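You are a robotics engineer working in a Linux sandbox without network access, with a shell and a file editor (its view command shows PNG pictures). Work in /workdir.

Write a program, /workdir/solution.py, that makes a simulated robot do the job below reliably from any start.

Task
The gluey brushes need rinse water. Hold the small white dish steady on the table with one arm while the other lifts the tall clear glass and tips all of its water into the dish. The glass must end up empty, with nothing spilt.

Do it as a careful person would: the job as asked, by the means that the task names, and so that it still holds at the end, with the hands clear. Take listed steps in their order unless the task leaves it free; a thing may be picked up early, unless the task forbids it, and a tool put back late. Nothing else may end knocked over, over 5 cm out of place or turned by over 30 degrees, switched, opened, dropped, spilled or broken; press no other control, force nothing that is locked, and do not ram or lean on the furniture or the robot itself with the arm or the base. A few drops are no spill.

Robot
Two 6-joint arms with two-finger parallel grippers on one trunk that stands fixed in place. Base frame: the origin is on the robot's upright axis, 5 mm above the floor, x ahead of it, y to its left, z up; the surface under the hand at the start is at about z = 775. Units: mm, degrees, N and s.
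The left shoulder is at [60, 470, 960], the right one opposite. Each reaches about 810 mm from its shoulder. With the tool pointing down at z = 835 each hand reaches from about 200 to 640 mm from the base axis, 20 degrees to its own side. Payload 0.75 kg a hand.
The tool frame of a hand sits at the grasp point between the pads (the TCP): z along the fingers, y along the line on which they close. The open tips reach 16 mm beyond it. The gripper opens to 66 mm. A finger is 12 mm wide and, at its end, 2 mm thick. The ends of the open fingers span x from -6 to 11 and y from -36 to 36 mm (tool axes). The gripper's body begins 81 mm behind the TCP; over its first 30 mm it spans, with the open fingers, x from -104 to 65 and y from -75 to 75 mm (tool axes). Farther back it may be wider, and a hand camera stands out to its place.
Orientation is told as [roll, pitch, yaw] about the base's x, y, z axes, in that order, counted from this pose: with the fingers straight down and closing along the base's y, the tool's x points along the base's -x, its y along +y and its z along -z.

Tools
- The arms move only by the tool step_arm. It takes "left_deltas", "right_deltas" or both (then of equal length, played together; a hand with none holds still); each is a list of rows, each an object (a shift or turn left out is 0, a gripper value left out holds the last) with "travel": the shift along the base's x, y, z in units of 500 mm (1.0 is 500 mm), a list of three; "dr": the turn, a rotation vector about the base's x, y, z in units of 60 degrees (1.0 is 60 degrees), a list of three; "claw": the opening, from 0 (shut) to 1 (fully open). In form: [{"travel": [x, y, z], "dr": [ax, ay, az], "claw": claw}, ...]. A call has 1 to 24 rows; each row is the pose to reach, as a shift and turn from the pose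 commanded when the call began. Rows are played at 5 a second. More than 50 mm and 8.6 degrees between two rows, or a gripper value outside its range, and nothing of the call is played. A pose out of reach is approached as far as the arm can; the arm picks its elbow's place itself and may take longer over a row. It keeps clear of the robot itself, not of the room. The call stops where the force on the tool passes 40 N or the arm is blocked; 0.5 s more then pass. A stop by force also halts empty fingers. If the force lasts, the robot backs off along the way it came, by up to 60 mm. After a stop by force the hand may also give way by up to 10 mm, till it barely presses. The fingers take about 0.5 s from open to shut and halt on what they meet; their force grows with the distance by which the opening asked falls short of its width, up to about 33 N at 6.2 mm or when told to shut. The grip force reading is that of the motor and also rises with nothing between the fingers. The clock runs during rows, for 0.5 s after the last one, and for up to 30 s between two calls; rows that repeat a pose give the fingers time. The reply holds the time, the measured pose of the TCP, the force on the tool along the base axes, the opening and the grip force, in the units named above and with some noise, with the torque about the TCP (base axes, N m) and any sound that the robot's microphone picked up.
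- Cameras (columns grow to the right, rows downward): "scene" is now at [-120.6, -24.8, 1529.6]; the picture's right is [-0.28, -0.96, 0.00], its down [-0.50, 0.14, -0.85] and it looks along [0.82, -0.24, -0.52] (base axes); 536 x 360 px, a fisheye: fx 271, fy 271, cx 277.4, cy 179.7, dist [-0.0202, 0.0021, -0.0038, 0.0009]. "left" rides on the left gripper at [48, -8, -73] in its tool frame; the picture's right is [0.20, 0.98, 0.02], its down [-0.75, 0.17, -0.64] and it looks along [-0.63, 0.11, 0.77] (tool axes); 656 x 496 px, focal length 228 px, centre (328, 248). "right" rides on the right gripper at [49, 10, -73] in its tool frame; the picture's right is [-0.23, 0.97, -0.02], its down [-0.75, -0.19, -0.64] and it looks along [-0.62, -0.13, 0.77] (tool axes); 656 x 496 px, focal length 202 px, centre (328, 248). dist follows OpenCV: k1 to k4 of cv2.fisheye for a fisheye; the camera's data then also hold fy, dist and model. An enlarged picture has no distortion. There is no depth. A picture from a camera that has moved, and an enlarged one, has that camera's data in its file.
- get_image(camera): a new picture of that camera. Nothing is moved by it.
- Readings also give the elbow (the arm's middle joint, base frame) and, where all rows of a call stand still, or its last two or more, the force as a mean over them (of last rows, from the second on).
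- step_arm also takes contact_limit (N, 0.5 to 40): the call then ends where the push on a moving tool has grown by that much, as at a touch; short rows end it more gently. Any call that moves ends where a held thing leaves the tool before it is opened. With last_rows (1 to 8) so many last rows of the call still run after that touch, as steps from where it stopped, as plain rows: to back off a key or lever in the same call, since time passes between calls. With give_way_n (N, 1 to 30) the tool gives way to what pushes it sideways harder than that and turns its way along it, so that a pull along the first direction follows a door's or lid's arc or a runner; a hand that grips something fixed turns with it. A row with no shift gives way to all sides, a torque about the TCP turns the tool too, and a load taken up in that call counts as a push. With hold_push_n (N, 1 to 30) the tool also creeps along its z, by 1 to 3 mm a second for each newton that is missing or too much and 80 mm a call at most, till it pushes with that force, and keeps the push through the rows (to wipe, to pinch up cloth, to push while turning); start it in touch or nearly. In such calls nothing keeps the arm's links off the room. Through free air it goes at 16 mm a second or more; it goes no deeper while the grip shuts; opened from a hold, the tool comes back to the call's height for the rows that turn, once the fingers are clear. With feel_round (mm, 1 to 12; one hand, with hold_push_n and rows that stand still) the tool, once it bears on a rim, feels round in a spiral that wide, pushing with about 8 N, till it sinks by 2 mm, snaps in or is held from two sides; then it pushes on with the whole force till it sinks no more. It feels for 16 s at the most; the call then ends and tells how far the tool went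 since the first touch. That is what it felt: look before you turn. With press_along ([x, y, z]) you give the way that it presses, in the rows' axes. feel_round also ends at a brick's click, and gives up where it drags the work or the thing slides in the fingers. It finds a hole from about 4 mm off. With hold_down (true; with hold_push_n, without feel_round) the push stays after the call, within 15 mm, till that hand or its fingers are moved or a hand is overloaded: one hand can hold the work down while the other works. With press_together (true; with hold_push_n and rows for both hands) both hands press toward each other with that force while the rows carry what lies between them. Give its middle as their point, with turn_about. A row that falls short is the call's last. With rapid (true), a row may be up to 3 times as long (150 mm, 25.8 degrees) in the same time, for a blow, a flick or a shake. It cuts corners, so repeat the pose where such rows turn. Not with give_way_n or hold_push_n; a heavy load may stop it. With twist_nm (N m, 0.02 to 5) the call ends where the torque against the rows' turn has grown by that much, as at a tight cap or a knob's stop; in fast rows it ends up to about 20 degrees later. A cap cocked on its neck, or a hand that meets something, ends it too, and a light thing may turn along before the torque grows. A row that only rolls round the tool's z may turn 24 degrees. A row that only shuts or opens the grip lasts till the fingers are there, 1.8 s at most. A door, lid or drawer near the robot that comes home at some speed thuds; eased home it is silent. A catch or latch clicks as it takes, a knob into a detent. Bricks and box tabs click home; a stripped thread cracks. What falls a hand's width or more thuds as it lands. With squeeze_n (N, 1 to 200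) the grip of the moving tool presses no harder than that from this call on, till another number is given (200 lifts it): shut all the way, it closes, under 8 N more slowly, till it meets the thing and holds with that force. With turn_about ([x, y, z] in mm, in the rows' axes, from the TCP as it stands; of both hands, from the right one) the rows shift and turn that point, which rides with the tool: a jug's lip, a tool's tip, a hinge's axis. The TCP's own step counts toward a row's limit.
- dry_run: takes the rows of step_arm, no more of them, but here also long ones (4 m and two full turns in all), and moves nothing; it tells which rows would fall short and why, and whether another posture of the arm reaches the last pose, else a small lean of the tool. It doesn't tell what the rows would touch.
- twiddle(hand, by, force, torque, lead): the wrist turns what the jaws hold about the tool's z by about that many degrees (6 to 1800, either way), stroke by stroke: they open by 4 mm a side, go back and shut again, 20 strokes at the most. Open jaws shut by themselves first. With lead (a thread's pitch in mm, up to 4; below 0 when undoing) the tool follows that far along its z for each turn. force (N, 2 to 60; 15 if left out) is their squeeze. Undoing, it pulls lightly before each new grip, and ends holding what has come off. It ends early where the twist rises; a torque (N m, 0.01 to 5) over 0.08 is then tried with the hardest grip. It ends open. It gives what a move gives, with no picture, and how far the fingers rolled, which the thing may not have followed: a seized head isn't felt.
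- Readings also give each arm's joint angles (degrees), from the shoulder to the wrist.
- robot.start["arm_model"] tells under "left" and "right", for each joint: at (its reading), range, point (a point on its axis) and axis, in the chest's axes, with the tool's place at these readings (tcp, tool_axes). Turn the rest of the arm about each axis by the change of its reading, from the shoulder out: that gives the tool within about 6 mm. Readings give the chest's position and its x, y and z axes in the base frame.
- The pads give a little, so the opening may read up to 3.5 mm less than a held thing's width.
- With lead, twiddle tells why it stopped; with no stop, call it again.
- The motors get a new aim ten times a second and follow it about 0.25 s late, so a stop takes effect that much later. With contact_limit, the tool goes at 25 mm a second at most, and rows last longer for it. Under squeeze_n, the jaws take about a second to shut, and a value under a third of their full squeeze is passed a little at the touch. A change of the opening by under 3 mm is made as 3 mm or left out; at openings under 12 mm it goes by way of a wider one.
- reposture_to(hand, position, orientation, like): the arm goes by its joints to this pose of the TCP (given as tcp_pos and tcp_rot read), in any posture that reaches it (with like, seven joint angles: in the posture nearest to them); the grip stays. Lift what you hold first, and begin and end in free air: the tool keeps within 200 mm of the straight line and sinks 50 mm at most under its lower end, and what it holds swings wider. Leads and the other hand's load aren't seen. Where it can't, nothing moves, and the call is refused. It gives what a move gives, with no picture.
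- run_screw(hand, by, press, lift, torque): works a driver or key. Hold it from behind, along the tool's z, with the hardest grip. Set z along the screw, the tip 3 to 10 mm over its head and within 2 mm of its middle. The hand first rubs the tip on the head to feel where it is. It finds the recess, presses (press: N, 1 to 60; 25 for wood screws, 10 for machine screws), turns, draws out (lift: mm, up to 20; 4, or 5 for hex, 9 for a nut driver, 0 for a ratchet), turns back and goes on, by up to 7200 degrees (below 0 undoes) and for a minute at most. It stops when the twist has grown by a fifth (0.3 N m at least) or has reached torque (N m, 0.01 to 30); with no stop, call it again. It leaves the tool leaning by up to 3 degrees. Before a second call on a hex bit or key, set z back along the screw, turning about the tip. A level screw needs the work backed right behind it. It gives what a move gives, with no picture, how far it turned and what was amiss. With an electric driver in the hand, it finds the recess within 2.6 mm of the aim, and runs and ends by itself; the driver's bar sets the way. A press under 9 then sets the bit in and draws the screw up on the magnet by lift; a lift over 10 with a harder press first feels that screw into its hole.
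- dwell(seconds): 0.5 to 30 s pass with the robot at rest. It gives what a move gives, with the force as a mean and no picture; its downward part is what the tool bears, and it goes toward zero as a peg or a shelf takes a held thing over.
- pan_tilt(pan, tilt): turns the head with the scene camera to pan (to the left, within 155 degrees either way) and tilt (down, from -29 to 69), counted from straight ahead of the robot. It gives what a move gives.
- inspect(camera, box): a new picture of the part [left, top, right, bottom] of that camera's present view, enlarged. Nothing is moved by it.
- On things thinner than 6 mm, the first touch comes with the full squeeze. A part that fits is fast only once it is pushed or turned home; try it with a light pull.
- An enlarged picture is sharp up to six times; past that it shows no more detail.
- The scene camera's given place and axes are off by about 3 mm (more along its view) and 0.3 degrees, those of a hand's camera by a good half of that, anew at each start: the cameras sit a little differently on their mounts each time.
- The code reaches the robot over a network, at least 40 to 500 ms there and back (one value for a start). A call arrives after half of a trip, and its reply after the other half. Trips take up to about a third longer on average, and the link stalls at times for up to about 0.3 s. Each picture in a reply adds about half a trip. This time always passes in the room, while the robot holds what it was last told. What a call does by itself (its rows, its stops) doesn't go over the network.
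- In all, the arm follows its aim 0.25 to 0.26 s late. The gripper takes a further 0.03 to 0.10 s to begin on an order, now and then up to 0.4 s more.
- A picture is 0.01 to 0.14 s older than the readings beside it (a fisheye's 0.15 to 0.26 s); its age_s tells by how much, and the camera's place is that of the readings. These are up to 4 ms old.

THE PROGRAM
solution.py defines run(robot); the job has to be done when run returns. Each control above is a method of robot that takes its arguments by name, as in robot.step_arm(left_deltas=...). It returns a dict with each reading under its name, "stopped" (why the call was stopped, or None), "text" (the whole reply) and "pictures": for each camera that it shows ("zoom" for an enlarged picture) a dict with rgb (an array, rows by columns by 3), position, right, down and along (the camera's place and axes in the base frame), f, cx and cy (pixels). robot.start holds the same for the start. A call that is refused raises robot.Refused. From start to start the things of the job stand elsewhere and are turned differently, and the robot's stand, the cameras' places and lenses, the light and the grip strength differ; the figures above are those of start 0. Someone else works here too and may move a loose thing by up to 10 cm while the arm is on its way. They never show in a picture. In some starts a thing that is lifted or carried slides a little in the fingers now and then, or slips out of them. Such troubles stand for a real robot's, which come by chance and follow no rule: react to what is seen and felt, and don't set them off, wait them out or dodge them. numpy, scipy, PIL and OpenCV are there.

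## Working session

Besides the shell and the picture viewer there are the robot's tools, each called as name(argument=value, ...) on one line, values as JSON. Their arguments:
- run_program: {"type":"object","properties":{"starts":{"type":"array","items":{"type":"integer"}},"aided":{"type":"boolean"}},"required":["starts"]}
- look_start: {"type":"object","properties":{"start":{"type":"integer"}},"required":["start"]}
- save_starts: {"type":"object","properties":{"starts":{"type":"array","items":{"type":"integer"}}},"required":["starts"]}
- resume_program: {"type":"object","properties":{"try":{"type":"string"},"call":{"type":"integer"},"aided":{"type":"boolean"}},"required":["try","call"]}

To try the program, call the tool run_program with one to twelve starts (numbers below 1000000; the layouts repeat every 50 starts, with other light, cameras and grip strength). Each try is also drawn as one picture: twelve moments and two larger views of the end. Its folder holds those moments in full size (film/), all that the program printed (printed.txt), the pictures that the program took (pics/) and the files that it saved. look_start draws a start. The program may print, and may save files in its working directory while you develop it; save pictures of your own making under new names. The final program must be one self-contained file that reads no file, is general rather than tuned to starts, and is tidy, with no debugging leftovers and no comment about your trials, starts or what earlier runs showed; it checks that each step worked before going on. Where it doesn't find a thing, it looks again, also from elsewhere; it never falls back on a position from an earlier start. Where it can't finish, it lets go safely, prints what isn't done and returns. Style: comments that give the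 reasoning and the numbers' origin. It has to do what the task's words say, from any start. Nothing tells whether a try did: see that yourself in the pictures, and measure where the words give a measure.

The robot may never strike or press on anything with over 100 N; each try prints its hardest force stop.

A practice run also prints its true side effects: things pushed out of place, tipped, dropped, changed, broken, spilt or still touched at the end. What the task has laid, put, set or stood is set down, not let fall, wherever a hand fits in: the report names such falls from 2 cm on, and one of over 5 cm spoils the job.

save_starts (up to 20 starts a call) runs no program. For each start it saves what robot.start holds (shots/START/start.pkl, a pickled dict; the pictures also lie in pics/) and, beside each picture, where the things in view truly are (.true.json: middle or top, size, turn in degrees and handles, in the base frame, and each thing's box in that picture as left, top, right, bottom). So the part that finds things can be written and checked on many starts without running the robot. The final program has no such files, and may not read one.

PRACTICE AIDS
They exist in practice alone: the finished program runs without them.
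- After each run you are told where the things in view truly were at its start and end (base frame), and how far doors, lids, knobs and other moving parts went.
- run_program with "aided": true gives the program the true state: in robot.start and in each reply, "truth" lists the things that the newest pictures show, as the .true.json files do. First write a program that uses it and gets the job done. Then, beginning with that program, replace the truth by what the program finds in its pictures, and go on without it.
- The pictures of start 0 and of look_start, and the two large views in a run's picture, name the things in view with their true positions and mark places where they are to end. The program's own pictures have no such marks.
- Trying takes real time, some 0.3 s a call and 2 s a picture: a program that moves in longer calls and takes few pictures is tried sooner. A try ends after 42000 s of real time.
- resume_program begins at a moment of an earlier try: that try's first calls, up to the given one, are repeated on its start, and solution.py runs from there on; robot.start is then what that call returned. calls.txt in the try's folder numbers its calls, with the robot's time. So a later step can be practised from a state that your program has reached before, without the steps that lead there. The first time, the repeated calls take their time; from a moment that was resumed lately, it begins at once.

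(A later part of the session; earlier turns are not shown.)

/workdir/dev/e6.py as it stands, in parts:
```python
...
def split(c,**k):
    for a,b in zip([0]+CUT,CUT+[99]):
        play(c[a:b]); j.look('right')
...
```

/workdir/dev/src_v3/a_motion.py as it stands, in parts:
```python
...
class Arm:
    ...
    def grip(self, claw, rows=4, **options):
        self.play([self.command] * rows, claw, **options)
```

run_program(starts=[64,65,66,67,69,70,71,72,73,74,76,77], aided=true)

```text
start 64: the program ran to its end; ended at 135 s after 100 calls; force stops 0; side effects: none; picture: runs/054_start64/film.png
truly, at the start (base frame, mm): tall glass middle [305.0, 90.0, 850.0], turned 42.0 degrees; small dish middle [453.0, -75.0, 789.0], turned 95.0 degrees; kitchen scale tare button middle [567.0, 185.0, 794.0], slid to -0.0 (shut 0.0, open 2.0); soft mop brush middle [540.0, -210.0, 782.0], turned -174.0 degrees; heart stamp middle [634.0, -146.0, 799.0], turned -96.0 degrees; dial middle [659.0, 95.0, 822.0], turned to 0.0 degrees (shut 0.0, open 355.0); ring stamp middle [625.0, -266.0, 799.0], turned -38.0 degrees; kitchen scale middle [642.0, 255.0, 784.0], turned -80.0 degrees; kitchen timer middle [659.0, 95.0, 792.0], turned -91.0 degrees; jar lid middle [665.0, -75.0, 798.0], turned -71.0 degrees
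truly, at the end (base frame, mm): tall glass middle [304.0, 92.0, 850.0], turned 41.0 degrees; small dish middle [456.0, -77.0, 789.0], turned 91.0 degrees; kitchen scale middle [642.0, 255.0, 784.0], turned -80.0 degrees; soft mop brush middle [540.0, -210.0, 782.0], turned -174.0 degrees; ring stamp middle [625.0, -266.0, 799.0], turned -38.0 degrees; large black card middle [604.0, -635.0, 778.0], its own corners [[497.0, -491.0, 777.0], [495.0, -777.0, 777.0], [711.0, -778.0, 778.0], [713.0, -492.0, 778.0]], 100% lying open; paper sheet middle [627.0, -606.0, 777.0], its own corners [[517.0, -467.0, 777.0], [520.0, -747.0, 777.0], [736.0, -745.0, 777.0], [733.0, -465.0, 777.0]], 100% lying open; paper sheet middle [636.0, -608.0, 777.0], its own corners [[526.0, -469.0, 777.0], [529.0, -748.0, 777.0], [745.0, -746.0, 780.0], [742.0, -467.0, 777.0]], 100% lying open
truly, parts that move: kitchen scale tare button slides from 0 (shut) to 2 (open) mm: -0 at the start, -0 to -0 on the way, -0 at the end; dial turns from 0 (shut) to 355 (open) degrees: 0 at the start, 0 to 0 on the way, 0 at the end
Done: the glass stands empty, its water is in the dish.

start 65: the program ran to its end; ended at 155 s after 113 calls; force stops 0; side effects: none; picture: runs/054_start65/film.png
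truly, at the start (base frame, mm): tall glass middle [459.0, 172.0, 862.0], turned -58.0 degrees; small dish middle [342.0, -4.0, 802.0], turned 155.0 degrees; soft mop brush middle [534.0, -199.0, 796.0], turned -173.0 degrees; heart stamp middle [617.0, -134.0, 811.0], turned -82.0 degrees; kitchen scale middle [635.0, 255.0, 796.0], turned -70.0 degrees; dial middle [666.0, 110.0, 835.0], turned to 0.0 degrees (shut 0.0, open 355.0); ring stamp middle [608.0, -200.0, 811.0], turned -86.0 degrees; kitchen timer middle [666.0, 110.0, 804.0], turned -51.0 degrees
truly, at the end (base frame, mm): tall glass middle [459.0, 167.0, 862.0], turned -65.0 degrees; small dish middle [419.0, 18.0, 802.0], turned 161.0 degrees; magenta flake jar middle [594.0, -524.0, 804.0], turned -95.0 degrees; kitchen scale middle [635.0, 255.0, 796.0], turned -70.0 degrees; soft mop brush middle [534.0, -199.0, 796.0], turned -173.0 degrees; large black card middle [600.0, -624.0, 790.0], its own corners [[493.0, -481.0, 790.0], [492.0, -767.0, 790.0], [708.0, -767.0, 790.0], [709.0, -481.0, 790.0]], 100% lying open; paper sheet middle [623.0, -596.0, 789.0], its own corners [[513.0, -457.0, 789.0], [517.0, -737.0, 789.0], [733.0, -734.0, 789.0], [729.0, -454.0, 789.0]], 100% lying open; paper sheet middle [632.0, -597.0, 790.0], its own corners [[522.0, -459.0, 790.0], [526.0, -738.0, 790.0], [742.0, -735.0, 793.0], [738.0, -456.0, 790.0]], 100% lying open; ring stamp middle [608.0, -200.0, 811.0], turned -86.0 degrees; jar lid middle [688.0, -503.0, 796.0], turned -135.0 degrees
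truly, parts that move: dial turns from 0 (shut) to 355 (open) degrees: 0 at the start, 0 to 0 on the way, 0 at the end; kitchen scale tare button slides from 0 (shut) to 2 (open) mm: -0 at the start, -0 to -0 on the way, -0 at the end
Trying again: the dish is not where it was.
Done: the glass stands empty, its water is in the dish.

start 66: the program ran to its end; ended at 130 s after 104 calls; force stops 0; side effects: none; picture: runs/054_start66/film.png
truly, at the start (base frame, mm): tall glass middle [413.0, 225.0, 863.0], turned 29.0 degrees; small dish middle [345.0, -260.0, 803.0], turned -178.0 degrees; kitchen scale tare button middle [531.0, 160.0, 807.0], slid to -0.0 (shut 0.0, open 2.0)
truly, at the end (base frame, mm): tall glass middle [410.0, 225.0, 863.0], turned 28.0 degrees; small dish middle [348.0, -259.0, 803.0], turned -176.0 degrees; soft mop brush middle [538.0, -264.0, 796.0], turned -11.0 degrees; magenta flake jar middle [599.0, -589.0, 805.0], turned -95.0 degrees; ring stamp middle [639.0, -306.0, 812.0], turned -58.0 degrees; kitchen scale middle [625.0, 201.0, 797.0], turned -99.0 degrees; large black card middle [606.0, -689.0, 791.0], its own corners [[498.0, -546.0, 791.0], [498.0, -832.0, 791.0], [714.0, -832.0, 791.0], [714.0, -546.0, 791.0]], 100% lying open; paper sheet middle [629.0, -661.0, 790.0], its own corners [[519.0, -523.0, 790.0], [523.0, -802.0, 790.0], [739.0, -799.0, 790.0], [735.0, -519.0, 790.0]], 100% lying open
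truly, parts that move: kitchen scale tare button slides from 0 (shut) to 2 (open) mm: -0 at the start, -0 to -0 on the way, -0 at the end; dial turns from 0 (shut) to 355 (open) degrees: 0 at the start, 0 to 0 on the way, 0 at the end
Done: the glass stands empty, its water is in the dish.

start 67: the program ran to its end; ended at 144 s after 108 calls; force stops 0; side effects: none; picture: runs/054_start67/film.png
truly, at the start (base frame, mm): tall glass middle [388.0, 96.0, 851.0], turned 89.0 degrees; small dish middle [355.0, -112.0, 790.0], turned -51.0 degrees; soft mop brush middle [546.0, -160.0, 783.0], turned -167.0 degrees; heart stamp middle [606.0, -93.0, 800.0], turned -102.0 degrees; kitchen scale tare button middle [515.0, 240.0, 795.0], slid to -0.0 (shut 0.0, open 2.0); ring stamp middle [645.0, -204.0, 800.0], turned -52.0 degrees; jar lid middle [657.0, -27.0, 799.0], turned -37.0 degrees; star stamp middle [686.0, -154.0, 800.0], turned -25.0 degrees
truly, at the end (base frame, mm): tall glass middle [386.0, 94.0, 851.0], turned 83.0 degrees; small dish middle [368.0, -173.0, 790.0], turned -47.0 degrees; kitchen scale middle [591.0, 308.0, 785.0], turned -81.0 degrees; magenta flake jar middle [652.0, -473.0, 792.0], turned -86.0 degrees; soft mop brush middle [546.0, -160.0, 783.0], turned -167.0 degrees
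truly, parts that move: kitchen scale tare button slides from 0 (shut) to 2 (open) mm: -0 at the start, -0 to -0 on the way, -0 at the end; dial turns from 0 (shut) to 355 (open) degrees: 0 at the start, 0 to 0 on the way, 0 at the end
Trying again: the dish is not where it was.
Done: the glass stands empty, its water is in the dish.

start 69: the program ran to its end; ended at 126 s after 105 calls; force stops 0; side effects: none; picture: runs/054_start69/film.png
truly, at the start (base frame, mm): tall glass middle [261.0, 276.0, 857.0], turned 132.0 degrees; small dish middle [406.0, 71.0, 797.0], turned -135.0 degrees; kitchen scale middle [614.0, 286.0, 791.0], turned -68.0 degrees; kitchen scale tare button middle [555.0, 202.0, 801.0], slid to -0.0 (shut 0.0, open 2.0); heart stamp middle [575.0, -115.0, 807.0], turned -132.0 degrees; soft mop brush middle [504.0, -175.0, 791.0], turned -169.0 degrees; ring stamp middle [572.0, -170.0, 807.0], turned -105.0 degrees; jar lid middle [623.0, -28.0, 805.0], turned -120.0 degrees; dial middle [617.0, 125.0, 830.0], turned to 0.0 degrees (shut 0.0, open 355.0); kitchen timer middle [617.0, 125.0, 799.0], turned -85.0 degrees
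truly, at the end (base frame, mm): tall glass middle [257.0, 279.0, 857.0], turned 132.0 degrees; small dish middle [403.0, 68.0, 797.0], turned -137.0 degrees; kitchen scale middle [614.0, 286.0, 791.0], turned -68.0 degrees; magenta flake jar middle [591.0, -494.0, 799.0], turned -90.0 degrees; kitchen scale tare button middle [555.0, 202.0, 801.0], slid to -0.0 (shut 0.0, open 2.0); soft mop brush middle [504.0, -175.0, 791.0], turned -169.0 degrees; large black card middle [606.0, -593.0, 785.0], its own corners [[487.0, -459.0, 785.0], [510.0, -744.0, 785.0], [726.0, -726.0, 785.0], [702.0, -441.0, 785.0]], 100% lying open; paper sheet middle [626.0, -562.0, 784.0], its own corners [[505.0, -434.0, 784.0], [533.0, -712.0, 784.0], [748.0, -691.0, 784.0], [720.0, -412.0, 784.0]], 100% lying open; paper sheet middle [635.0, -563.0, 785.0], its own corners [[514.0, -434.0, 785.0], [542.0, -712.0, 785.0], [756.0, -691.0, 788.0], [729.0, -413.0, 785.0]], 100% lying open; ring stamp middle [572.0, -170.0, 807.0], turned -105.0 degrees; jar lid middle [683.0, -465.0, 791.0], turned -130.0 degrees; dial middle [617.0, 125.0, 830.0], turned to 0.0 degrees (shut 0.0, open 355.0)
truly, parts that move: kitchen scale tare button slides from 0 (shut) to 2 (open) mm: -0 at the start, -0 to -0 on the way, -0 at the end; dial turns from 0 (shut) to 355 (open) degrees: 0 at the start, 0 to 0 on the way, 0 at the end
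Done: the glass stands empty, its water is in the dish.

start 70: the program ran to its end; ended at 246 s after 184 calls; force stops 0; side effects: none; picture: runs/054_start70/film.png
truly, at the start (base frame, mm): tall glass middle [323.0, 156.0, 859.0], turned -9.0 degrees; small dish middle [332.0, -134.0, 799.0], turned 173.0 degrees; kitchen scale tare button middle [597.0, 156.0, 803.0], slid to -0.0 (shut 0.0, open 2.0); kitchen scale middle [626.0, 254.0, 793.0], turned -49.0 degrees; dial middle [678.0, 97.0, 832.0], turned to 0.0 degrees (shut 0.0, open 355.0); soft mop brush middle [553.0, -184.0, 793.0], turned -172.0 degrees; kitchen timer middle [678.0, 97.0, 802.0], turned -35.0 degrees
truly, at the end (base frame, mm): tall glass middle [321.0, 146.0, 859.0], turned -62.0 degrees; small dish middle [368.0, -189.0, 799.0], turned 179.0 degrees; kitchen scale middle [626.0, 254.0, 793.0], turned -49.0 degrees; soft mop brush middle [553.0, -184.0, 793.0], turned -172.0 degrees; ring stamp middle [619.0, -248.0, 809.0], turned -64.0 degrees; large black card middle [629.0, -608.0, 787.0], its own corners [[518.0, -467.0, 787.0], [524.0, -753.0, 787.0], [740.0, -748.0, 787.0], [734.0, -463.0, 787.0]], 100% lying open; paper sheet middle [651.0, -579.0, 786.0], its own corners [[538.0, -443.0, 786.0], [548.0, -722.0, 786.0], [764.0, -714.0, 786.0], [754.0, -435.0, 786.0]], 100% lying open; paper sheet middle [660.0, -580.0, 787.0], its own corners [[547.0, -444.0, 787.0], [557.0, -723.0, 787.0], [773.0, -715.0, 790.0], [763.0, -436.0, 787.0]], 100% lying open
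truly, parts that move: kitchen scale tare button slides from 0 (shut) to 2 (open) mm: -0 at the start, -0 to -0 on the way, -0 at the end; dial turns from 0 (shut) to 355 (open) degrees: 0 at the start, 0 to 0 on the way, 0 at the end
Trying again: the dish is not where it was.
Trying again: the glass has slid in the fingers.
Trying again: the glass has slid in the fingers.
Done: the glass stands empty, its water is in the dish.

start 71: the program ran to its end; ended at 155 s after 128 calls; force stops 0; side effects: none; picture: runs/054_start71/film.png
truly, at the start (base frame, mm): tall glass middle [383.0, 203.0, 859.0], turned -18.0 degrees; small dish middle [349.0, -109.0, 798.0], turned 120.0 degrees; soft mop brush middle [562.0, -177.0, 791.0], turned -173.0 degrees; kitchen scale tare button middle [597.0, 249.0, 803.0], slid to -0.0 (shut 0.0, open 2.0); ring stamp middle [613.0, -185.0, 808.0], turned -66.0 degrees
truly, at the end (base frame, mm): tall glass middle [378.0, 202.0, 859.0], turned -20.0 degrees; small dish middle [354.0, -108.0, 798.0], turned 118.0 degrees; kitchen scale tare button middle [597.0, 249.0, 803.0], slid to -0.0 (shut 0.0, open 2.0); kitchen scale middle [686.0, 300.0, 793.0], turned -93.0 degrees; magenta flake jar middle [629.0, -500.0, 800.0], turned -93.0 degrees; soft mop brush middle [562.0, -177.0, 791.0], turned -173.0 degrees; large black card middle [638.0, -600.0, 787.0], its own corners [[527.0, -459.0, 786.0], [534.0, -745.0, 786.0], [750.0, -740.0, 787.0], [743.0, -454.0, 787.0]], 100% lying open; paper sheet middle [661.0, -571.0, 786.0], its own corners [[547.0, -435.0, 786.0], [558.0, -715.0, 786.0], [774.0, -706.0, 786.0], [763.0, -427.0, 786.0]], 100% lying open; paper sheet middle [669.0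, -572.0, 786.0], its own corners [[556.0, -436.0, 786.0], [567.0, -716.0, 786.0], [783.0, -707.0, 789.0], [772.0, -428.0, 786.0]], 100% lying open
truly, parts that move: kitchen scale tare button slides from 0 (shut) to 2 (open) mm: -0 at the start, -0 to -0 on the way, -0 at the end; dial turns from 0 (shut) to 355 (open) degrees: 0 at the start, 0 to 0 on the way, 0 at the end
Trying again: the glass has slid in the fingers.
Done: the glass stands empty, its water is in the dish.

start 72: the program ran to its end; ended at 146 s after 163 calls; force stops 0; side effects: jar of brushes is still touched; picture: runs/054_start72/film.png
truly, at the start (base frame, mm): tall glass middle [281.0, 18.0, 859.0], turned -109.0 degrees; small dish middle [358.0, -183.0, 799.0], turned -87.0 degrees; kitchen scale tare button middle [548.0, 183.0, 803.0], slid to -0.0 (shut 0.0, open 2.0); dial middle [626.0, 91.0, 832.0], turned to 0.0 degrees (shut 0.0, open 355.0); kitchen timer middle [626.0, 91.0, 801.0], turned -81.0 degrees; jar lid middle [641.0, -59.0, 807.0], turned -33.0 degrees
truly, at the end (base frame, mm): tall glass middle [502.0, 511.0, 969.0], turned -46.0 degrees; small dish middle [357.0, -180.0, 799.0], turned -82.0 degrees; kitchen scale middle [617.0, 258.0, 793.0], turned -75.0 degrees; soft mop brush middle [543.0, -204.0, 792.0], turned -166.0 degrees; kitchen scale tare button middle [548.0, 183.0, 803.0], slid to -0.0 (shut 0.0, open 2.0)
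truly, parts that move: kitchen scale tare button slides from 0 (shut) to 2 (open) mm: -0 at the start, -0 to -0 on the way, -0 at the end; dial turns from 0 (shut) to 355 (open) degrees: 0 at the start, 0 to 0 on the way, 0 at the end
Trying again: the glass has slid in the fingers.
Trying again: the upright glass was not found.
Trying again: the upright glass was not found.
Trying again: the upright glass was not found.
Trying again: the upright glass was not found.
Not done: the upright glass was not found; the water has not been poured into the dish.

start 73: the program ran to its end; ended at 113 s after 93 calls; force stops 0; side effects: none; picture: runs/054_start73/film.png
truly, at the start (base frame, mm): tall glass middle [437.0, 77.0, 852.0], turned 72.0 degrees; small dish middle [376.0, -66.0, 792.0], turned -105.0 degrees; kitchen scale tare button middle [574.0, 218.0, 796.0], slid to -0.0 (shut 0.0, open 2.0); dial middle [667.0, 116.0, 825.0], turned to 0.0 degrees (shut 0.0, open 355.0); soft mop brush middle [534.0, -193.0, 786.0], turned -9.0 degrees; kitchen timer middle [667.0, 116.0, 794.0], turned -37.0 degrees; kitchen scale middle [653.0, 282.0, 786.0], turned -84.0 degrees
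truly, at the end (base frame, mm): tall glass middle [439.0, 73.0, 852.0], turned 71.0 degrees; small dish middle [377.0, -65.0, 792.0], turned -104.0 degrees; kitchen scale middle [653.0, 282.0, 786.0], turned -84.0 degrees; magenta flake jar middle [616.0, -513.0, 794.0], turned -91.0 degrees; soft mop brush middle [534.0, -193.0, 786.0], turned -9.0 degrees; ring stamp middle [620.0, -258.0, 801.0], turned -19.0 degrees; large black card middle [629.0, -613.0, 780.0], its own corners [[512.0, -477.0, 780.0], [530.0, -762.0, 780.0], [745.0, -749.0, 780.0], [728.0, -463.0, 780.0]], 100% lying open; paper sheet middle [650.0, -583.0, 779.0], its own corners [[531.0, -452.0, 779.0], [553.0, -730.0, 779.0], [768.0, -714.0, 779.0], [746.0, -435.0, 779.0]], 100% lying open; paper sheet middle [659.0, -583.0, 780.0], its own corners [[540.0, -453.0, 779.0], [562.0, -731.0, 779.0], [777.0, -714.0, 782.0], [755.0, -436.0, 780.0]], 100% lying open
truly, parts that move: kitchen scale tare button slides from 0 (shut) to 2 (open) mm: -0 at the start, -0 to -0 on the way, -0 at the end; dial turns from 0 (shut) to 355 (open) degrees: 0 at the start, 0 to 0 on the way, 0 at the end
Done: the glass stands empty, its water is in the dish.

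start 74: the program ran to its end; ended at 245 s after 207 calls; force stops 0; side effects: none; picture: runs/054_start74/film.png
truly, at the start (base frame, mm): tall glass middle [471.0, 298.0, 862.0], turned -164.0 degrees; small dish middle [430.0, -105.0, 802.0], turned 128.0 degrees; soft mop brush middle [552.0, -186.0, 796.0], turned -13.0 degrees; heart stamp middle [633.0, -174.0, 811.0], turned -144.0 degrees
truly, at the end (base frame, mm): tall glass middle [471.0, 300.0, 862.0], turned -156.0 degrees; small dish middle [434.0, -30.0, 802.0], turned 118.0 degrees; kitchen scale middle [705.0, 269.0, 796.0], turned -104.0 degrees; ring stamp middle [608.0, -267.0, 811.0], turned -70.0 degrees; soft mop brush middle [552.0, -186.0, 796.0], turned -13.0 degrees; large black card middle [620.0, -611.0, 790.0], its own corners [[512.0, -467.0, 790.0], [512.0, -753.0, 790.0], [728.0, -754.0, 790.0], [728.0, -468.0, 790.0]], 100% lying open; paper sheet middle [643.0, -582.0, 789.0], its own corners [[533.0, -444.0, 789.0], [537.0, -723.0, 789.0], [753.0, -720.0, 789.0], [749.0, -441.0, 789.0]], 100% lying open; paper sheet middle [652.0, -583.0, 790.0], its own corners [[542.0, -445.0, 789.0], [546.0, -725.0, 789.0], [762.0, -721.0, 792.0], [758.0, -442.0, 790.0]], 100% lying open
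truly, parts that move: kitchen scale tare button slides from 0 (shut) to 2 (open) mm: -0 at the start, -0 to -0 on the way, -0 at the end; dial turns from 0 (shut) to 355 (open) degrees: 0 at the start, 0 to 0 on the way, 0 at the end
Trying again: the dish is not where it was.
Trying again: the glass has slid in the fingers.
Trying again: the left hand's camera has lost the glass.
Trying again: the glass has slid in the fingers.
Done: the glass stands empty, its water is in the dish.

start 76: the program ran to its end; ended at 249 s after 181 calls; force stops 0; side effects: none; picture: runs/054_start76/film.png
truly, at the start (base frame, mm): tall glass middle [307.0, 181.0, 852.0], turned 41.0 degrees; small dish middle [391.0, -187.0, 792.0], turned 124.0 degrees; kitchen scale tare button middle [517.0, 215.0, 797.0], slid to -0.0 (shut 0.0, open 2.0); soft mop brush middle [537.0, -216.0, 785.0], turned -170.0 degrees; dial middle [631.0, 93.0, 825.0], turned to 0.0 degrees (shut 0.0, open 355.0); kitchen timer middle [631.0, 93.0, 795.0], turned -56.0 degrees; ring stamp middle [591.0, -307.0, 802.0], turned -110.0 degrees; jar lid middle [645.0, -91.0, 801.0], turned -73.0 degrees; kitchen scale middle [613.0, 250.0, 786.0], turned -103.0 degrees; empty jar middle [645.0, -91.0, 791.0], turned -73.0 degrees; heart stamp middle [670.0, -246.0, 802.0], turned -110.0 degrees
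truly, at the end (base frame, mm): tall glass middle [308.0, 176.0, 852.0], turned -23.0 degrees; small dish middle [397.0, -186.0, 792.0], turned 123.0 degrees; ring stamp middle [591.0, -307.0, 802.0], turned -110.0 degrees; soft mop brush middle [537.0, -216.0, 785.0], turned -170.0 degrees; kitchen scale middle [613.0, 250.0, 786.0], turned -103.0 degrees; large black card middle [633.0, -635.0, 780.0], its own corners [[515.0, -500.0, 780.0], [535.0, -785.0, 780.0], [750.0, -770.0, 781.0], [731.0, -485.0, 780.0]], 100% lying open; paper sheet middle [653.0, -605.0, 780.0], its own corners [[534.0, -475.0, 780.0], [558.0, -753.0, 780.0], [773.0, -735.0, 780.0], [749.0, -457.0, 780.0]], 100% lying open
truly, parts that move: kitchen scale tare button slides from 0 (shut) to 2 (open) mm: -0 at the start, -0 to -0 on the way, -0 at the end; dial turns from 0 (shut) to 355 (open) degrees: 0 at the start, 0 to 0 on the way, 0 at the end
Trying again: the glass has slid in the fingers.
Trying again: the glass has slid in the fingers.
Done: the glass stands empty, its water is in the dish.

start 77: the program ran to its end; ended at 261 s after 193 calls; force stops 0; side effects: none; picture: runs/054_start77/film.png
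truly, at the start (base frame, mm): tall glass middle [396.0, 222.0, 857.0], turned 153.0 degrees; small dish middle [445.0, -172.0, 796.0], turned -155.0 degrees; kitchen scale tare button middle [507.0, 190.0, 801.0], slid to -0.0 (shut 0.0, open 2.0); kitchen scale middle [598.0, 237.0, 791.0], turned -95.0 degrees; soft mop brush middle [536.0, -245.0, 790.0], turned -9.0 degrees; dial middle [674.0, 15.0, 829.0], turned to 0.0 degrees (shut 0.0, open 355.0); jar lid middle [647.0, -113.0, 805.0], turned -106.0 degrees
truly, at the end (base frame, mm): tall glass middle [400.0, 217.0, 857.0], turned 141.0 degrees; small dish middle [444.0, -169.0, 796.0], turned -156.0 degrees; soft mop brush middle [536.0, -245.0, 790.0], turned -9.0 degrees; kitchen scale middle [598.0, 237.0, 791.0], turned -95.0 degrees; magenta flake jar middle [617.0, -566.0, 798.0], turned -91.0 degrees; ring stamp middle [629.0, -306.0, 806.0], turned -47.0 degrees
truly, parts that move: kitchen scale tare button slides from 0 (shut) to 2 (open) mm: -0 at the start, -0 to -0 on the way, -0 at the end; dial turns from 0 (shut) to 355 (open) degrees: 0 at the start, 0 to 0 on the way, 0 at the end
Trying again: the fingers missed the dish's rim.
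Trying again: the left hand's camera has lost the glass.
Trying again: the glass has slid in the fingers.
Done: the glass stands empty, its water is in the dish.
```

```bash
cd /workdir && python3 dev/log.py 054_start72 take_glass,carry,aim,free_left 2>&1 | head -64
```

```text
26 31s find/glass_near FIT 0.94 [277 11 929] d [-0.8 -0.7 -0.5] tilt 0.0  L[281 18] z784 t0
30 38s approach_glass/sweep miss [-2 -1 5] lag [0.1 0.1 0.5] F [-9 6 3] 66.0 0.1 L[281 18] z784 t0
31 38s approach_glass/glass_near FIT 0.94 [277 11 929] d [0.0 0.0 -0.0] tilt 0.0  L[281 18] z784 t0
32 40s approach_glass/move miss [1 1 -3] lag [0.0 0.3 -0.5] F [2 -3 6] 66.0 0.0 L[281 18] z784 t0
33 40s approach_glass/glass_near FIT 0.94 [277 11 930] d [-0.2 0.0 0.3] tilt 0.0  L[281 18] z784 t0
34 42s approach_glass/move miss [2 -1 1] lag [0.1 0.3 0.2] F [-5 6 8] 66.0 0.0 L[281 18] z784 t0
35 42s approach_glass/glass_from_hand FIT 0.35 [256 17 941] d [24.0 10.1 12.1] tilt 1.1 inhand[-74.5 -22.0 45.1][-0.0 -10.8] L[281 18] z784 t0
35 42s approach_glass/glass_from_hand FIT 0.35 [256 17 941] d [1.1 7.8 12.1] tilt 1.1 inhand[-74.6 -22.0 45.2][-0.0 -10.7] L[281 18] z784 t0
35 42s approach_glass/glass_from_hand FIT 0.35 [256 17 941] d [-20.8 5.8 11.8] tilt 1.1 inhand[-74.4 -21.9 45.0][-0.0 -10.8] L[281 18] z784 t0
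35 42s approach_glass/glass_from_hand FIT 0.33 [258 8 948] d [-40.9 -5.1 18.9] tilt 1.6 inhand[-83.1 -20.9 52.6][-0.1 -8.3] L[281 18] z784 t0
35 42s approach_glass/glass_from_hand FIT 0.18 [320 25 928] d [-2.3 8.8 -1.3] tilt 2.0 inhand[-61.2 41.6 46.1][1.8 -8.5] L[281 18] z784 t0
36 45s approach_glass/move miss [-0 0 -1] lag [-0.2 0.3 -0.3] F [4 -3 6] 66.0 0.0 L[281 18] z784 t0
37 45s approach_glass/glass_from_hand FIT 0.41 [255 20 940] d [-1.4 2.7 -1.3] tilt 2.5 inhand[-76.7 -1.6 50.3][-0.6 -11.4] L[281 18] z784 t0
38 47s approach_glass/move miss [-1 2 -0] lag [0.2 0.1 0.5] F [-3 7 8] 66.0 0.1 L[281 18] z784 t0
39 47s approach_glass/glass_from_hand FIT 0.41 [256 19 941] d [0.9 -0.5 0.8] tilt 2.6 inhand[-74.2 2.0 27.6][0.2 -10.2] L[281 18] z784 t0
40 50s take_glass/move miss [-0 0 -1] lag [0.2 0.3 0.4] F [-4 6 8] 66.0 0.0 L[278 6] z784 t0
41 52s take_glass/grip [256.9 16.4 870.1] F [-4 7 6] 61.0 33.0 L[276 5] z784 t0
42 52s take_glass/glass_from_hand FIT 0.40 [251 8 938] d [-4.9 -11.4 -2.3] tilt 2.9 inhand[-68.8 -4.3 -1.3][0.6 -10.2] L[276 5] z784 t0
43 54s take_glass/grip [256.1 16.0 869.4] F [-2 6 4] 66.0 0.0 L[276 5] z784 t0
44 55s take_glass/move miss [-0 0 0] lag [0.2 0.4 0.5] F [-1 6 4] 66.0 0.1 L[273 2] z784 t0
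45 57s take_glass/grip [252.9 5.2 868.1] F [-3 6 2] 60.3 32.7 L[271 2] z784 t0
46 57s take_glass/glass_from_hand FIT 0.38 [246 4 938] d [-4.5 -3.7 -0.3] tilt 3.2 inhand[-69.3 -5.4 -9.1][-0.2 -10.7] L[271 2] z784 t0
47 57s measure_hold/glass_from_hand FIT 0.38 [246 5 937] d [0.0 0.5 -0.6] tilt 4.7 inhand[-68.7 -5.4 -9.6][0.3 -12.3] L[271 2] z784 t0
48 60s take_glass/move miss [-1 2 -5] lag [-0.2 2.1 0.2] F [5 -9 -15] 61.0 32.7 L[269 6] z784 t1
49 60s measure_hold/glass_from_hand FIT 0.33 [246 6 939] d [-0.4 1.1 -29.6] tilt 1.4 inhand[-39.2 -5.8 -6.1][-0.7 -10.0] L[269 6] z784 t1
49 60s take_glass/check_hold TROUBLE ('the glass has slid in the fingers',)
50 63s free_left/move miss [1 0 -1] lag [0.0 2.4 0.3] F [2 -2 -5] 61.8 33.3 L[276 5] z784 t1
51 64s free_left/move miss [-1 -1 0] lag [0.0 0.4 -0.0] F [3 -2 5] 61.8 32.9 L[274 0] z783 t3
52 66s set_down/move miss [-2 -2 12] lag [0.0 -0.6 -0.2] F [-1 3 12] 61.8 33.2 L[273 -1] z783 t3
53 67s set_down/touch_down [256.1 3.0 933.2] F [-4 5 14] 61.8 33.3 L[273 -1] z783 t3
54 69s withdraw/move miss [-1 2 -5] lag [-0.0 2.6 1.0] F [-0 1 -15] 61.8 33.3 L[273 1] z856 t3
56 75s withdraw/sweep miss [-2 -2 -1] lag [-0.1 2.1 -0.0] F [13 1 -9] 61.9 33.1 L[502 511] z890 t5
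59 75s find/glass_near FIT 0.08 [629 322 941] d [-8.7 -10.1 11.3] tilt 0.0  L[502 511] z890 t5
60 75s find/glass_near FIT 0.22 [628 82 894] d [13.6 2.1 -35.4] tilt 0.0  L[502 511] z890 t5
61 75s find/glass_near FIT 0.11 [651 145 937] d [-2.9 0.6 8.1] tilt 0.0  L[502 511] z890 t5
66 79s find/glass_near FIT 0.30 [623 583 957] d [-38.6 -28.6 28.0] tilt 0.0  L[502 511] z891 t5
67 79s find/glass_near FIT 0.16 [563 544 960] d [1.2 -3.6 30.9] tilt 0.0  L[502 511] z891 t5
68 79s find/glass_near FIT 0.05 [645 348 926] d [7.4 0.3 -3.6] tilt 0.0  L[502 511] z891 t5
73 84s find/glass_near FIT 0.06 [518 166 946] d [-20.3 -9.8 16.5] tilt 0.0  L[502 511] z891 t5
74 84s find/glass_near FIT 0.05 [579 185 898] d [-15.4 -7.3 -31.5] tilt 0.0  L[502 511] z891 t5
75 84s find/glass_near FIT 0.23 [604 78 928] d [1.7 -1.7 -1.0] tilt 0.0  L[502 511] z891 t5
75 84s find_glass/find TROUBLE ('the upright glass was not found',)
80 88s find/glass_near FIT 0.12 [586 309 965] d [-52.2 -19.5 36.2] tilt 0.0  L[502 511] z891 t5
81 88s find/glass_near FIT 0.22 [614 81 905] d [7.7 0.6 -24.6] tilt 0.0  L[502 511] z891 t5
82 88s find/glass_near FIT 0.11 [634 143 949] d [-19.7 -1.0 19.9] tilt 0.0  L[502 511] z891 t5
87 92s find/glass_near FIT 0.30 [624 584 957] d [-37.8 -27.8 27.4] tilt 0.0  L[502 511] z891 t5
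88 92s find/glass_near FIT 0.17 [613 579 924] d [15.1 6.5 -5.7] tilt 0.0  L[502 511] z891 t5
89 92s find/glass_near FIT 0.16 [562 544 961] d [0.5 -3.9 31.4] tilt 0.0  L[502 511] z891 t5
94 96s find/glass_near FIT 0.06 [554 176 916] d [16.4 -0.2 -13.5] tilt 0.0  L[502 511] z891 t5
95 96s find/glass_near FIT 0.06 [586 187 892] d [-7.9 -5.0 -37.1] tilt 0.0  L[502 511] z891 t5
96 96s find/glass_near FIT 0.24 [611 80 923] d [9.2 -0.3 -6.2] tilt 0.0  L[502 511] z891 t5
96 96s find_glass/find TROUBLE ('the upright glass was not found',)
101 100s find/glass_near FIT 0.08 [602 313 957] d [-36.2 -14.7 27.4] tilt 0.0  L[502 511] z891 t5
102 100s find/glass_near FIT 0.23 [577 78 932] d [-33.1 -2.4 2.3] tilt 0.0  L[502 511] z891 t5
103 100s find/glass_near FIT 0.28 [613 81 840] d [99.5 16.8 -89.4] tilt 0.0  L[502 511] z891 t5
108 104s find/glass_near FIT 0.30 [622 583 959] d [-40.2 -29.4 29.3] tilt 0.0  L[502 511] z891 t5
109 104s find/glass_near FIT 0.17 [614 580 922] d [16.5 7.5 -6.8] tilt 0.0  L[502 511] z891 t5
110 104s find/glass_near FIT 0.16 [560 542 963] d [-2.1 -5.6 33.3] tilt 0.0  L[502 511] z891 t5
115 108s find/glass_near FIT 0.24 [613 80 922] d [10.5 0.1 -6.8] tilt 0.0  L[502 511] z891 t5
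116 108s find/glass_near FIT 0.06 [544 173 925] d [-2.1 -6.8 -4.2] tilt 0.0  L[502 511] z891 t5
117 108s find/glass_near FIT 0.06 [582 186 895] d [-11.7 -6.1 -34.4] tilt 0.0  L[502 511] z891 t5
117 108s find_glass/find TROUBLE ('the upright glass was not found',)
122 112s find/glass_near FIT 0.08 [615 317 951] d [-22.7 -11.4 21.9] tilt 0.0  L[502 511] z891 t5
123 112s find/glass_near FIT 0.22 [622 81 898] d [8.3 1.2 -31.3] tilt 0.0  L[502 511] z891 t5
```

View /workdir/runs/054_start72/film.png

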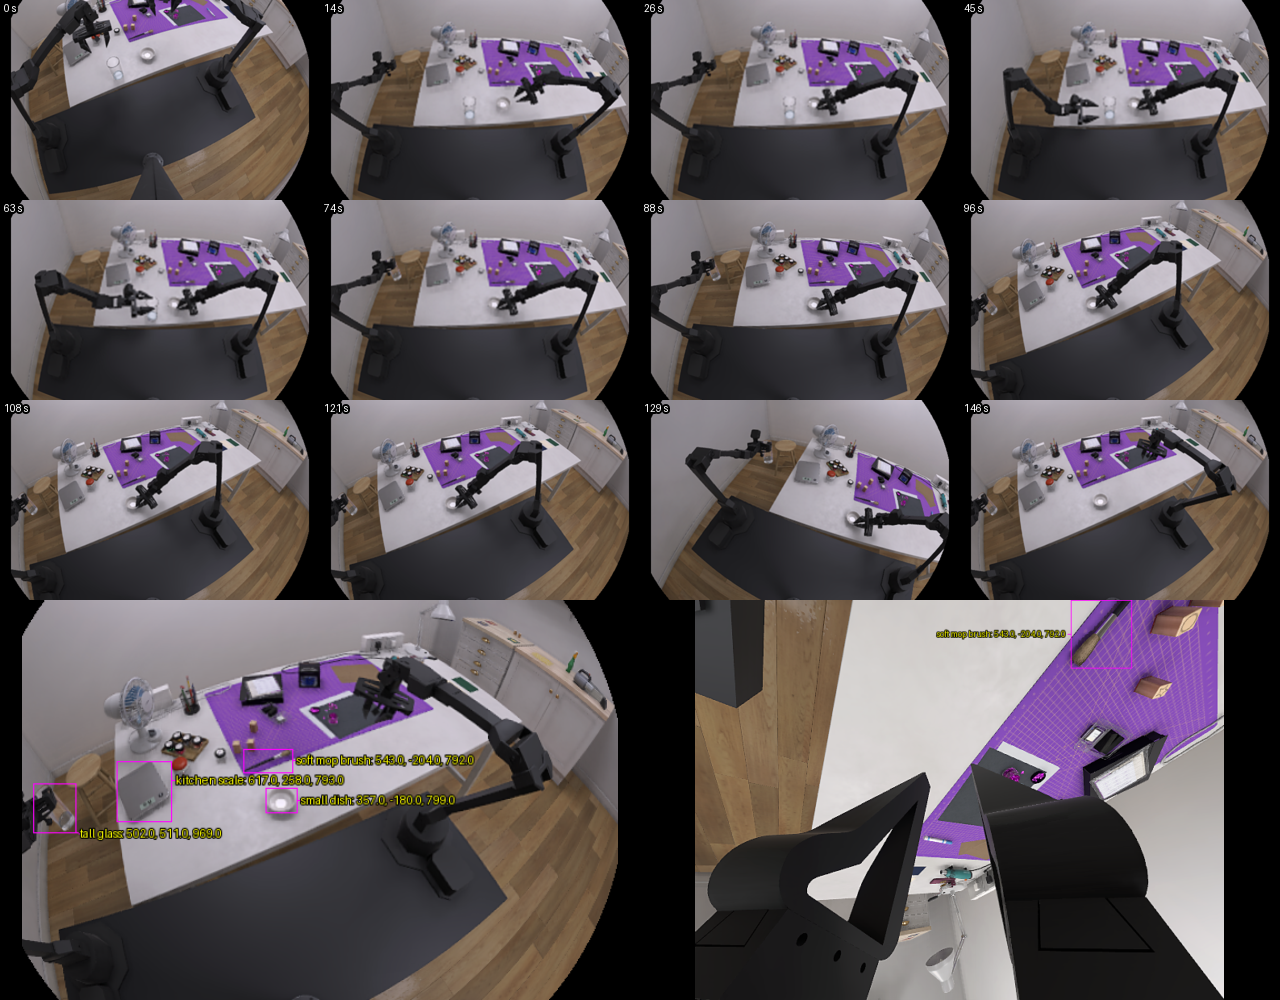

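```bash
cd /workdir && cat > dev/slip.py <<'E'
import pickle,sys,glob,numpy as np
from scipy.spatial.transform import Rotation as Rot
def v(x,p=0): return '['+' '.join(f'{a:.{p}f}' for a in x)+']'
for pat in sys.argv[1:]:
  for d in sorted(glob.glob('runs/'+pat)):
    try: L=pickle.load(open(d+'/log.pkl','rb'))
    except Exception: continue
    out=[];last=None;t0=0;show=False
    for e in L:
        s=e['state']
        if e['tag'].endswith('take_glass/grip'): t0=s['time']; last=None
        if e['call']=='fit' and 'measure_hold' in e['tag']:
            t,a,sc=e['result']; A=Rot.from_euler('xyz',s['left_tcp_rot'],degrees=True).as_matrix()@np.diag([-1,1,-1])
            h=A.T@(t-s['left_tcp_pos']); ax=np.degrees(A.T@a)[1:]; g=e['T']['tall glass']
            st=[x for x in e['tag'].split('/') if x in('pour','put_back','take_glass','carry','aim')]
            if last is None: out.append(f"\n   grip@{t0:.0f} {v(h)}")
            elif np.linalg.norm(h-last[0])>5 or np.abs(ax-last[1]).max()>5:
                out.append(f"| +{s['time']-t0:.0f}s {'/'.join(st)} {v(h)}{v(ax)} sc{sc:.2f} z{g['foot_top_z'][0]:.0f} t{g['tilt']}"); show=True
            last=h,ax
        if e['call']=='trouble' and 'dish' not in e['text']: out.append('TROUBLE '+e['text'][2:30]+' '+'/'.join(e['tag'].split('/')[-3:-1])); show=True
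    if show: print(d[5:],' '.join(out))
E
python3 dev/slip.py '029*' '037*' '051*' '054*'
```

```text
029_start10 
   grip@40 [-72 -2 -12] | +36s put_back [-67 0 -15][0 -14] sc0.50 z805 t7 | +41s put_back/carry [-61 -0 -15][-0 -14] sc0.53 z811 t4
029_start16 
   grip@74 [-70 0 -13] | +14s pour/carry [-68 -1 -21][0 -12] sc0.46 z816 t7 TROUBLE the left arm stopped (stoppe aim/roll_by TROUBLE the left arm stopped (stoppe free_left/move TROUBLE the left arm stopped (stoppe free_left/move
029_start18 
   grip@47 [-71 2 -13] | +42s put_back/carry [-61 -0 -23][-1 -17] sc0.47 z828 t10 | +49s put_back/carry [-56 -1 -25][-1 -19] sc0.43 z817 t6
029_start29 
   grip@41 [-71 -3 -4] | +36s put_back [-75 -0 -3][1 -10] sc0.36 z820 t4 | +39s put_back/carry [-70 -2 -5][1 -11] sc0.36 z823 t4 | +42s put_back/carry [-75 -1 -3][1 -9] sc0.33 z822 t2
029_start3 
   grip@50 [-78 -4 4] | +4s pour/take_glass [-84 -2 5][1 -9] sc0.33 z818 t0 | +10s pour/carry [-85 -0 8][2 -7] sc0.32 z812 t7 | +42s put_back/carry [-79 -3 3][0 -11] sc0.37 z815 t4
029_start5 TROUBLE the left hand's camera has l pour/take_glass TROUBLE the left hand's camera has l pour/take_glass TROUBLE the left hand's camera has l pour/take_glass TROUBLE the left hand's camera has l pour/take_glass TROUBLE the left hand's camera has l pour/take_glass
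037_start10 
   grip@59 [-72 -3 -12] | +35s put_back [-67 -1 -12][-0 -11] sc0.47 z814 t5 | +41s put_back/carry [-62 -1 -14][-0 -12] sc0.54 z814 t3 | +44s put_back/carry [-67 1 -12][0 -11] sc0.46 z816 t1
037_start16 
   grip@60 [-70 -1 -17] | +8s pour/carry [-41 -1 -18][-1 -10] sc0.43 z788 t0 TROUBLE the glass has slid in the fi pour/carry 
   grip@127 [-70 -1 -12]
037_start2 
   grip@42 [-66 1 -14] | +7s pour/carry [-32 -1 -20][-0 -6] sc0.41 z782 t3 TROUBLE the glass has slid in the fi pour/carry 
   grip@92 [-65 -0 -15] | +34s put_back/carry [-57 -1 -22][-0 -13] sc0.48 z823 t7 | +37s put_back/carry [-51 -1 -21][-1 -13] sc0.48 z810 t1
051_start50 
   grip@61 [-68 -2 -10] | +6s pour/carry [-62 -3 -12][-0 -11] sc0.36 z800 t1 | +9s pour/carry [-67 -2 -12][-0 -12] sc0.35 z807 t3 | +37s put_back [-50 -3 -19][-0 -17] sc0.36 z797 t8 | +40s put_back/carry [-57 -3 -17][-0 -15] sc0.32 z812 t5
051_start54 TROUBLE the right arm stopped (stopp hold_dish/move 
   grip@96 [-65 -2 -10] | +6s pour/take_glass [-46 -1 -9][1 -11] sc0.40 z798 t1 TROUBLE the glass has slid in the fi pour/take_glass 
   grip@155 [-66 -2 -14] | +5s pour/take_glass [-41 -1 -11][1 -12] sc0.40 z791 t1 TROUBLE the glass has slid in the fi pour/take_glass 
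   grip@217 [-72 -2 -13] | +42s put_back [-66 -3 -18][-0 -15] sc0.42 z825 t8
051_start56 TROUBLE the right arm stopped (stopp hold_dish/move 
   grip@72 [-73 -3 -7] | +41s put_back/carry [-76 -2 -4][0 -9] sc0.41 z829 t6
051_start58 
   grip@42 [-72 -1 -8] | +10s pour/carry [-68 -1 -13][0 -11] sc0.43 z804 t9 | +43s put_back/carry [-73 0 -10][1 -9] sc0.43 z816 t1
051_start61 
   grip@47 [-65 -3 -10] | +3s pour/take_glass [-44 -3 -7][0 -9] sc0.43 z781 t1 TROUBLE the glass has slid in the fi pour/take_glass 
   grip@99 [-70 -3 -11]
051_start62 
   grip@56 [-68 -2 -9] | +32s put_back [-75 1 -7][0 -10] sc0.38 z819 t5 | +34s put_back/carry [-68 -2 -10][-0 -11] sc0.47 z810 t2
051_start63 
   grip@69 [-78 -1 -12] | +41s put_back [-69 -0 -19][0 -16] sc0.47 z819 t9
054_start64 
   grip@50 [-69 -2 -13] | +46s put_back/carry [-68 -2 -14][-0 -11] sc0.47 z812 t2
054_start65 
   grip@70 [-70 -3 -11] | +34s put_back [-68 -1 -18][1 -17] sc0.32 z815 t14 | +37s put_back/carry [-58 -2 -19][-0 -19] sc0.41 z816 t3
054_start70 
   grip@68 [-72 -4 -8] | +6s pour/carry [-35 -3 -10][-2 -9] sc0.39 z784 t0 TROUBLE the glass has slid in the fi pour/carry 
   grip@121 [-67 -4 -11] | +3s pour/take_glass [-33 -2 -3][-1 -12] sc0.37 z784 t0 TROUBLE the glass has slid in the fi pour/take_glass 
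   grip@163 [-69 -4 -9]
054_start71 
   grip@43 [-66 -3 -12] | +3s pour/take_glass [-39 -1 -11][0 -11] sc0.40 z784 t1 TROUBLE the glass has slid in the fi pour/take_glass 
   grip@78 [-72 -2 -14] | +8s pour/carry [-64 -1 -25][0 -14] sc0.44 z811 t3
054_start72 
   grip@57 [-69 -5 -10] | +3s pour/take_glass [-39 -6 -6][-1 -10] sc0.33 z784 t1 TROUBLE the glass has slid in the fi pour/take_glass TROUBLE the upright glass was not fo approach_glass/find_glass TROUBLE the upright glass was not fo approach_glass/find_glass TROUBLE the upright glass was not fo approach_glass/find_glass TROUBLE the upright glass was not fo approach_glass/find_glass TROUBLE the upright glass was not fo approach_glass/find_glass
054_start74 
   grip@61 [-73 -2 -12] | +3s pour/take_glass [-45 -1 -9][1 -11] sc0.46 z789 t1 TROUBLE the glass has slid in the fi pour/take_glass TROUBLE the left hand's camera has l take_glass/approach_glass 
   grip@120 [-70 -2 -10] | +3s pour/take_glass [-38 -2 -7][1 -10] sc0.42 z787 t0 TROUBLE the glass has slid in the fi pour/take_glass 
   grip@163 [-71 -2 -13]
054_start76 
   grip@57 [-69 -3 -11] | +9s pour/carry [-30 -1 -14][-1 -7] sc0.32 z777 t1 TROUBLE the glass has slid in the fi pour/carry 
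   grip@113 [-63 -3 -17] | +5s pour/take_glass [-30 -1 -6][0 -12] sc0.34 z777 t2 TROUBLE the glass has slid in the fi pour/take_glass 
   grip@167 [-65 -5 -7] | +4s pour/take_glass [-70 -4 -6][-1 -11] sc0.37 z813 t0
054_start77 
   grip@87 [-70 -1 -12] | +6s pour/carry [-57 -0 -25][1 -10] sc0.25 z782 t0 TROUBLE the left hand's camera has l check_hold/measure_hold 
   grip@129 [-72 1 -13] | +5s pour/take_glass [-35 -0 -3][1 -9] sc0.30 z782 t1 TROUBLE the glass has slid in the fi pour/take_glass 
   grip@179 [-73 2 -7] | +36s put_back/carry [-60 -3 -13][-0 -12] sc0.36 z821 t3
```

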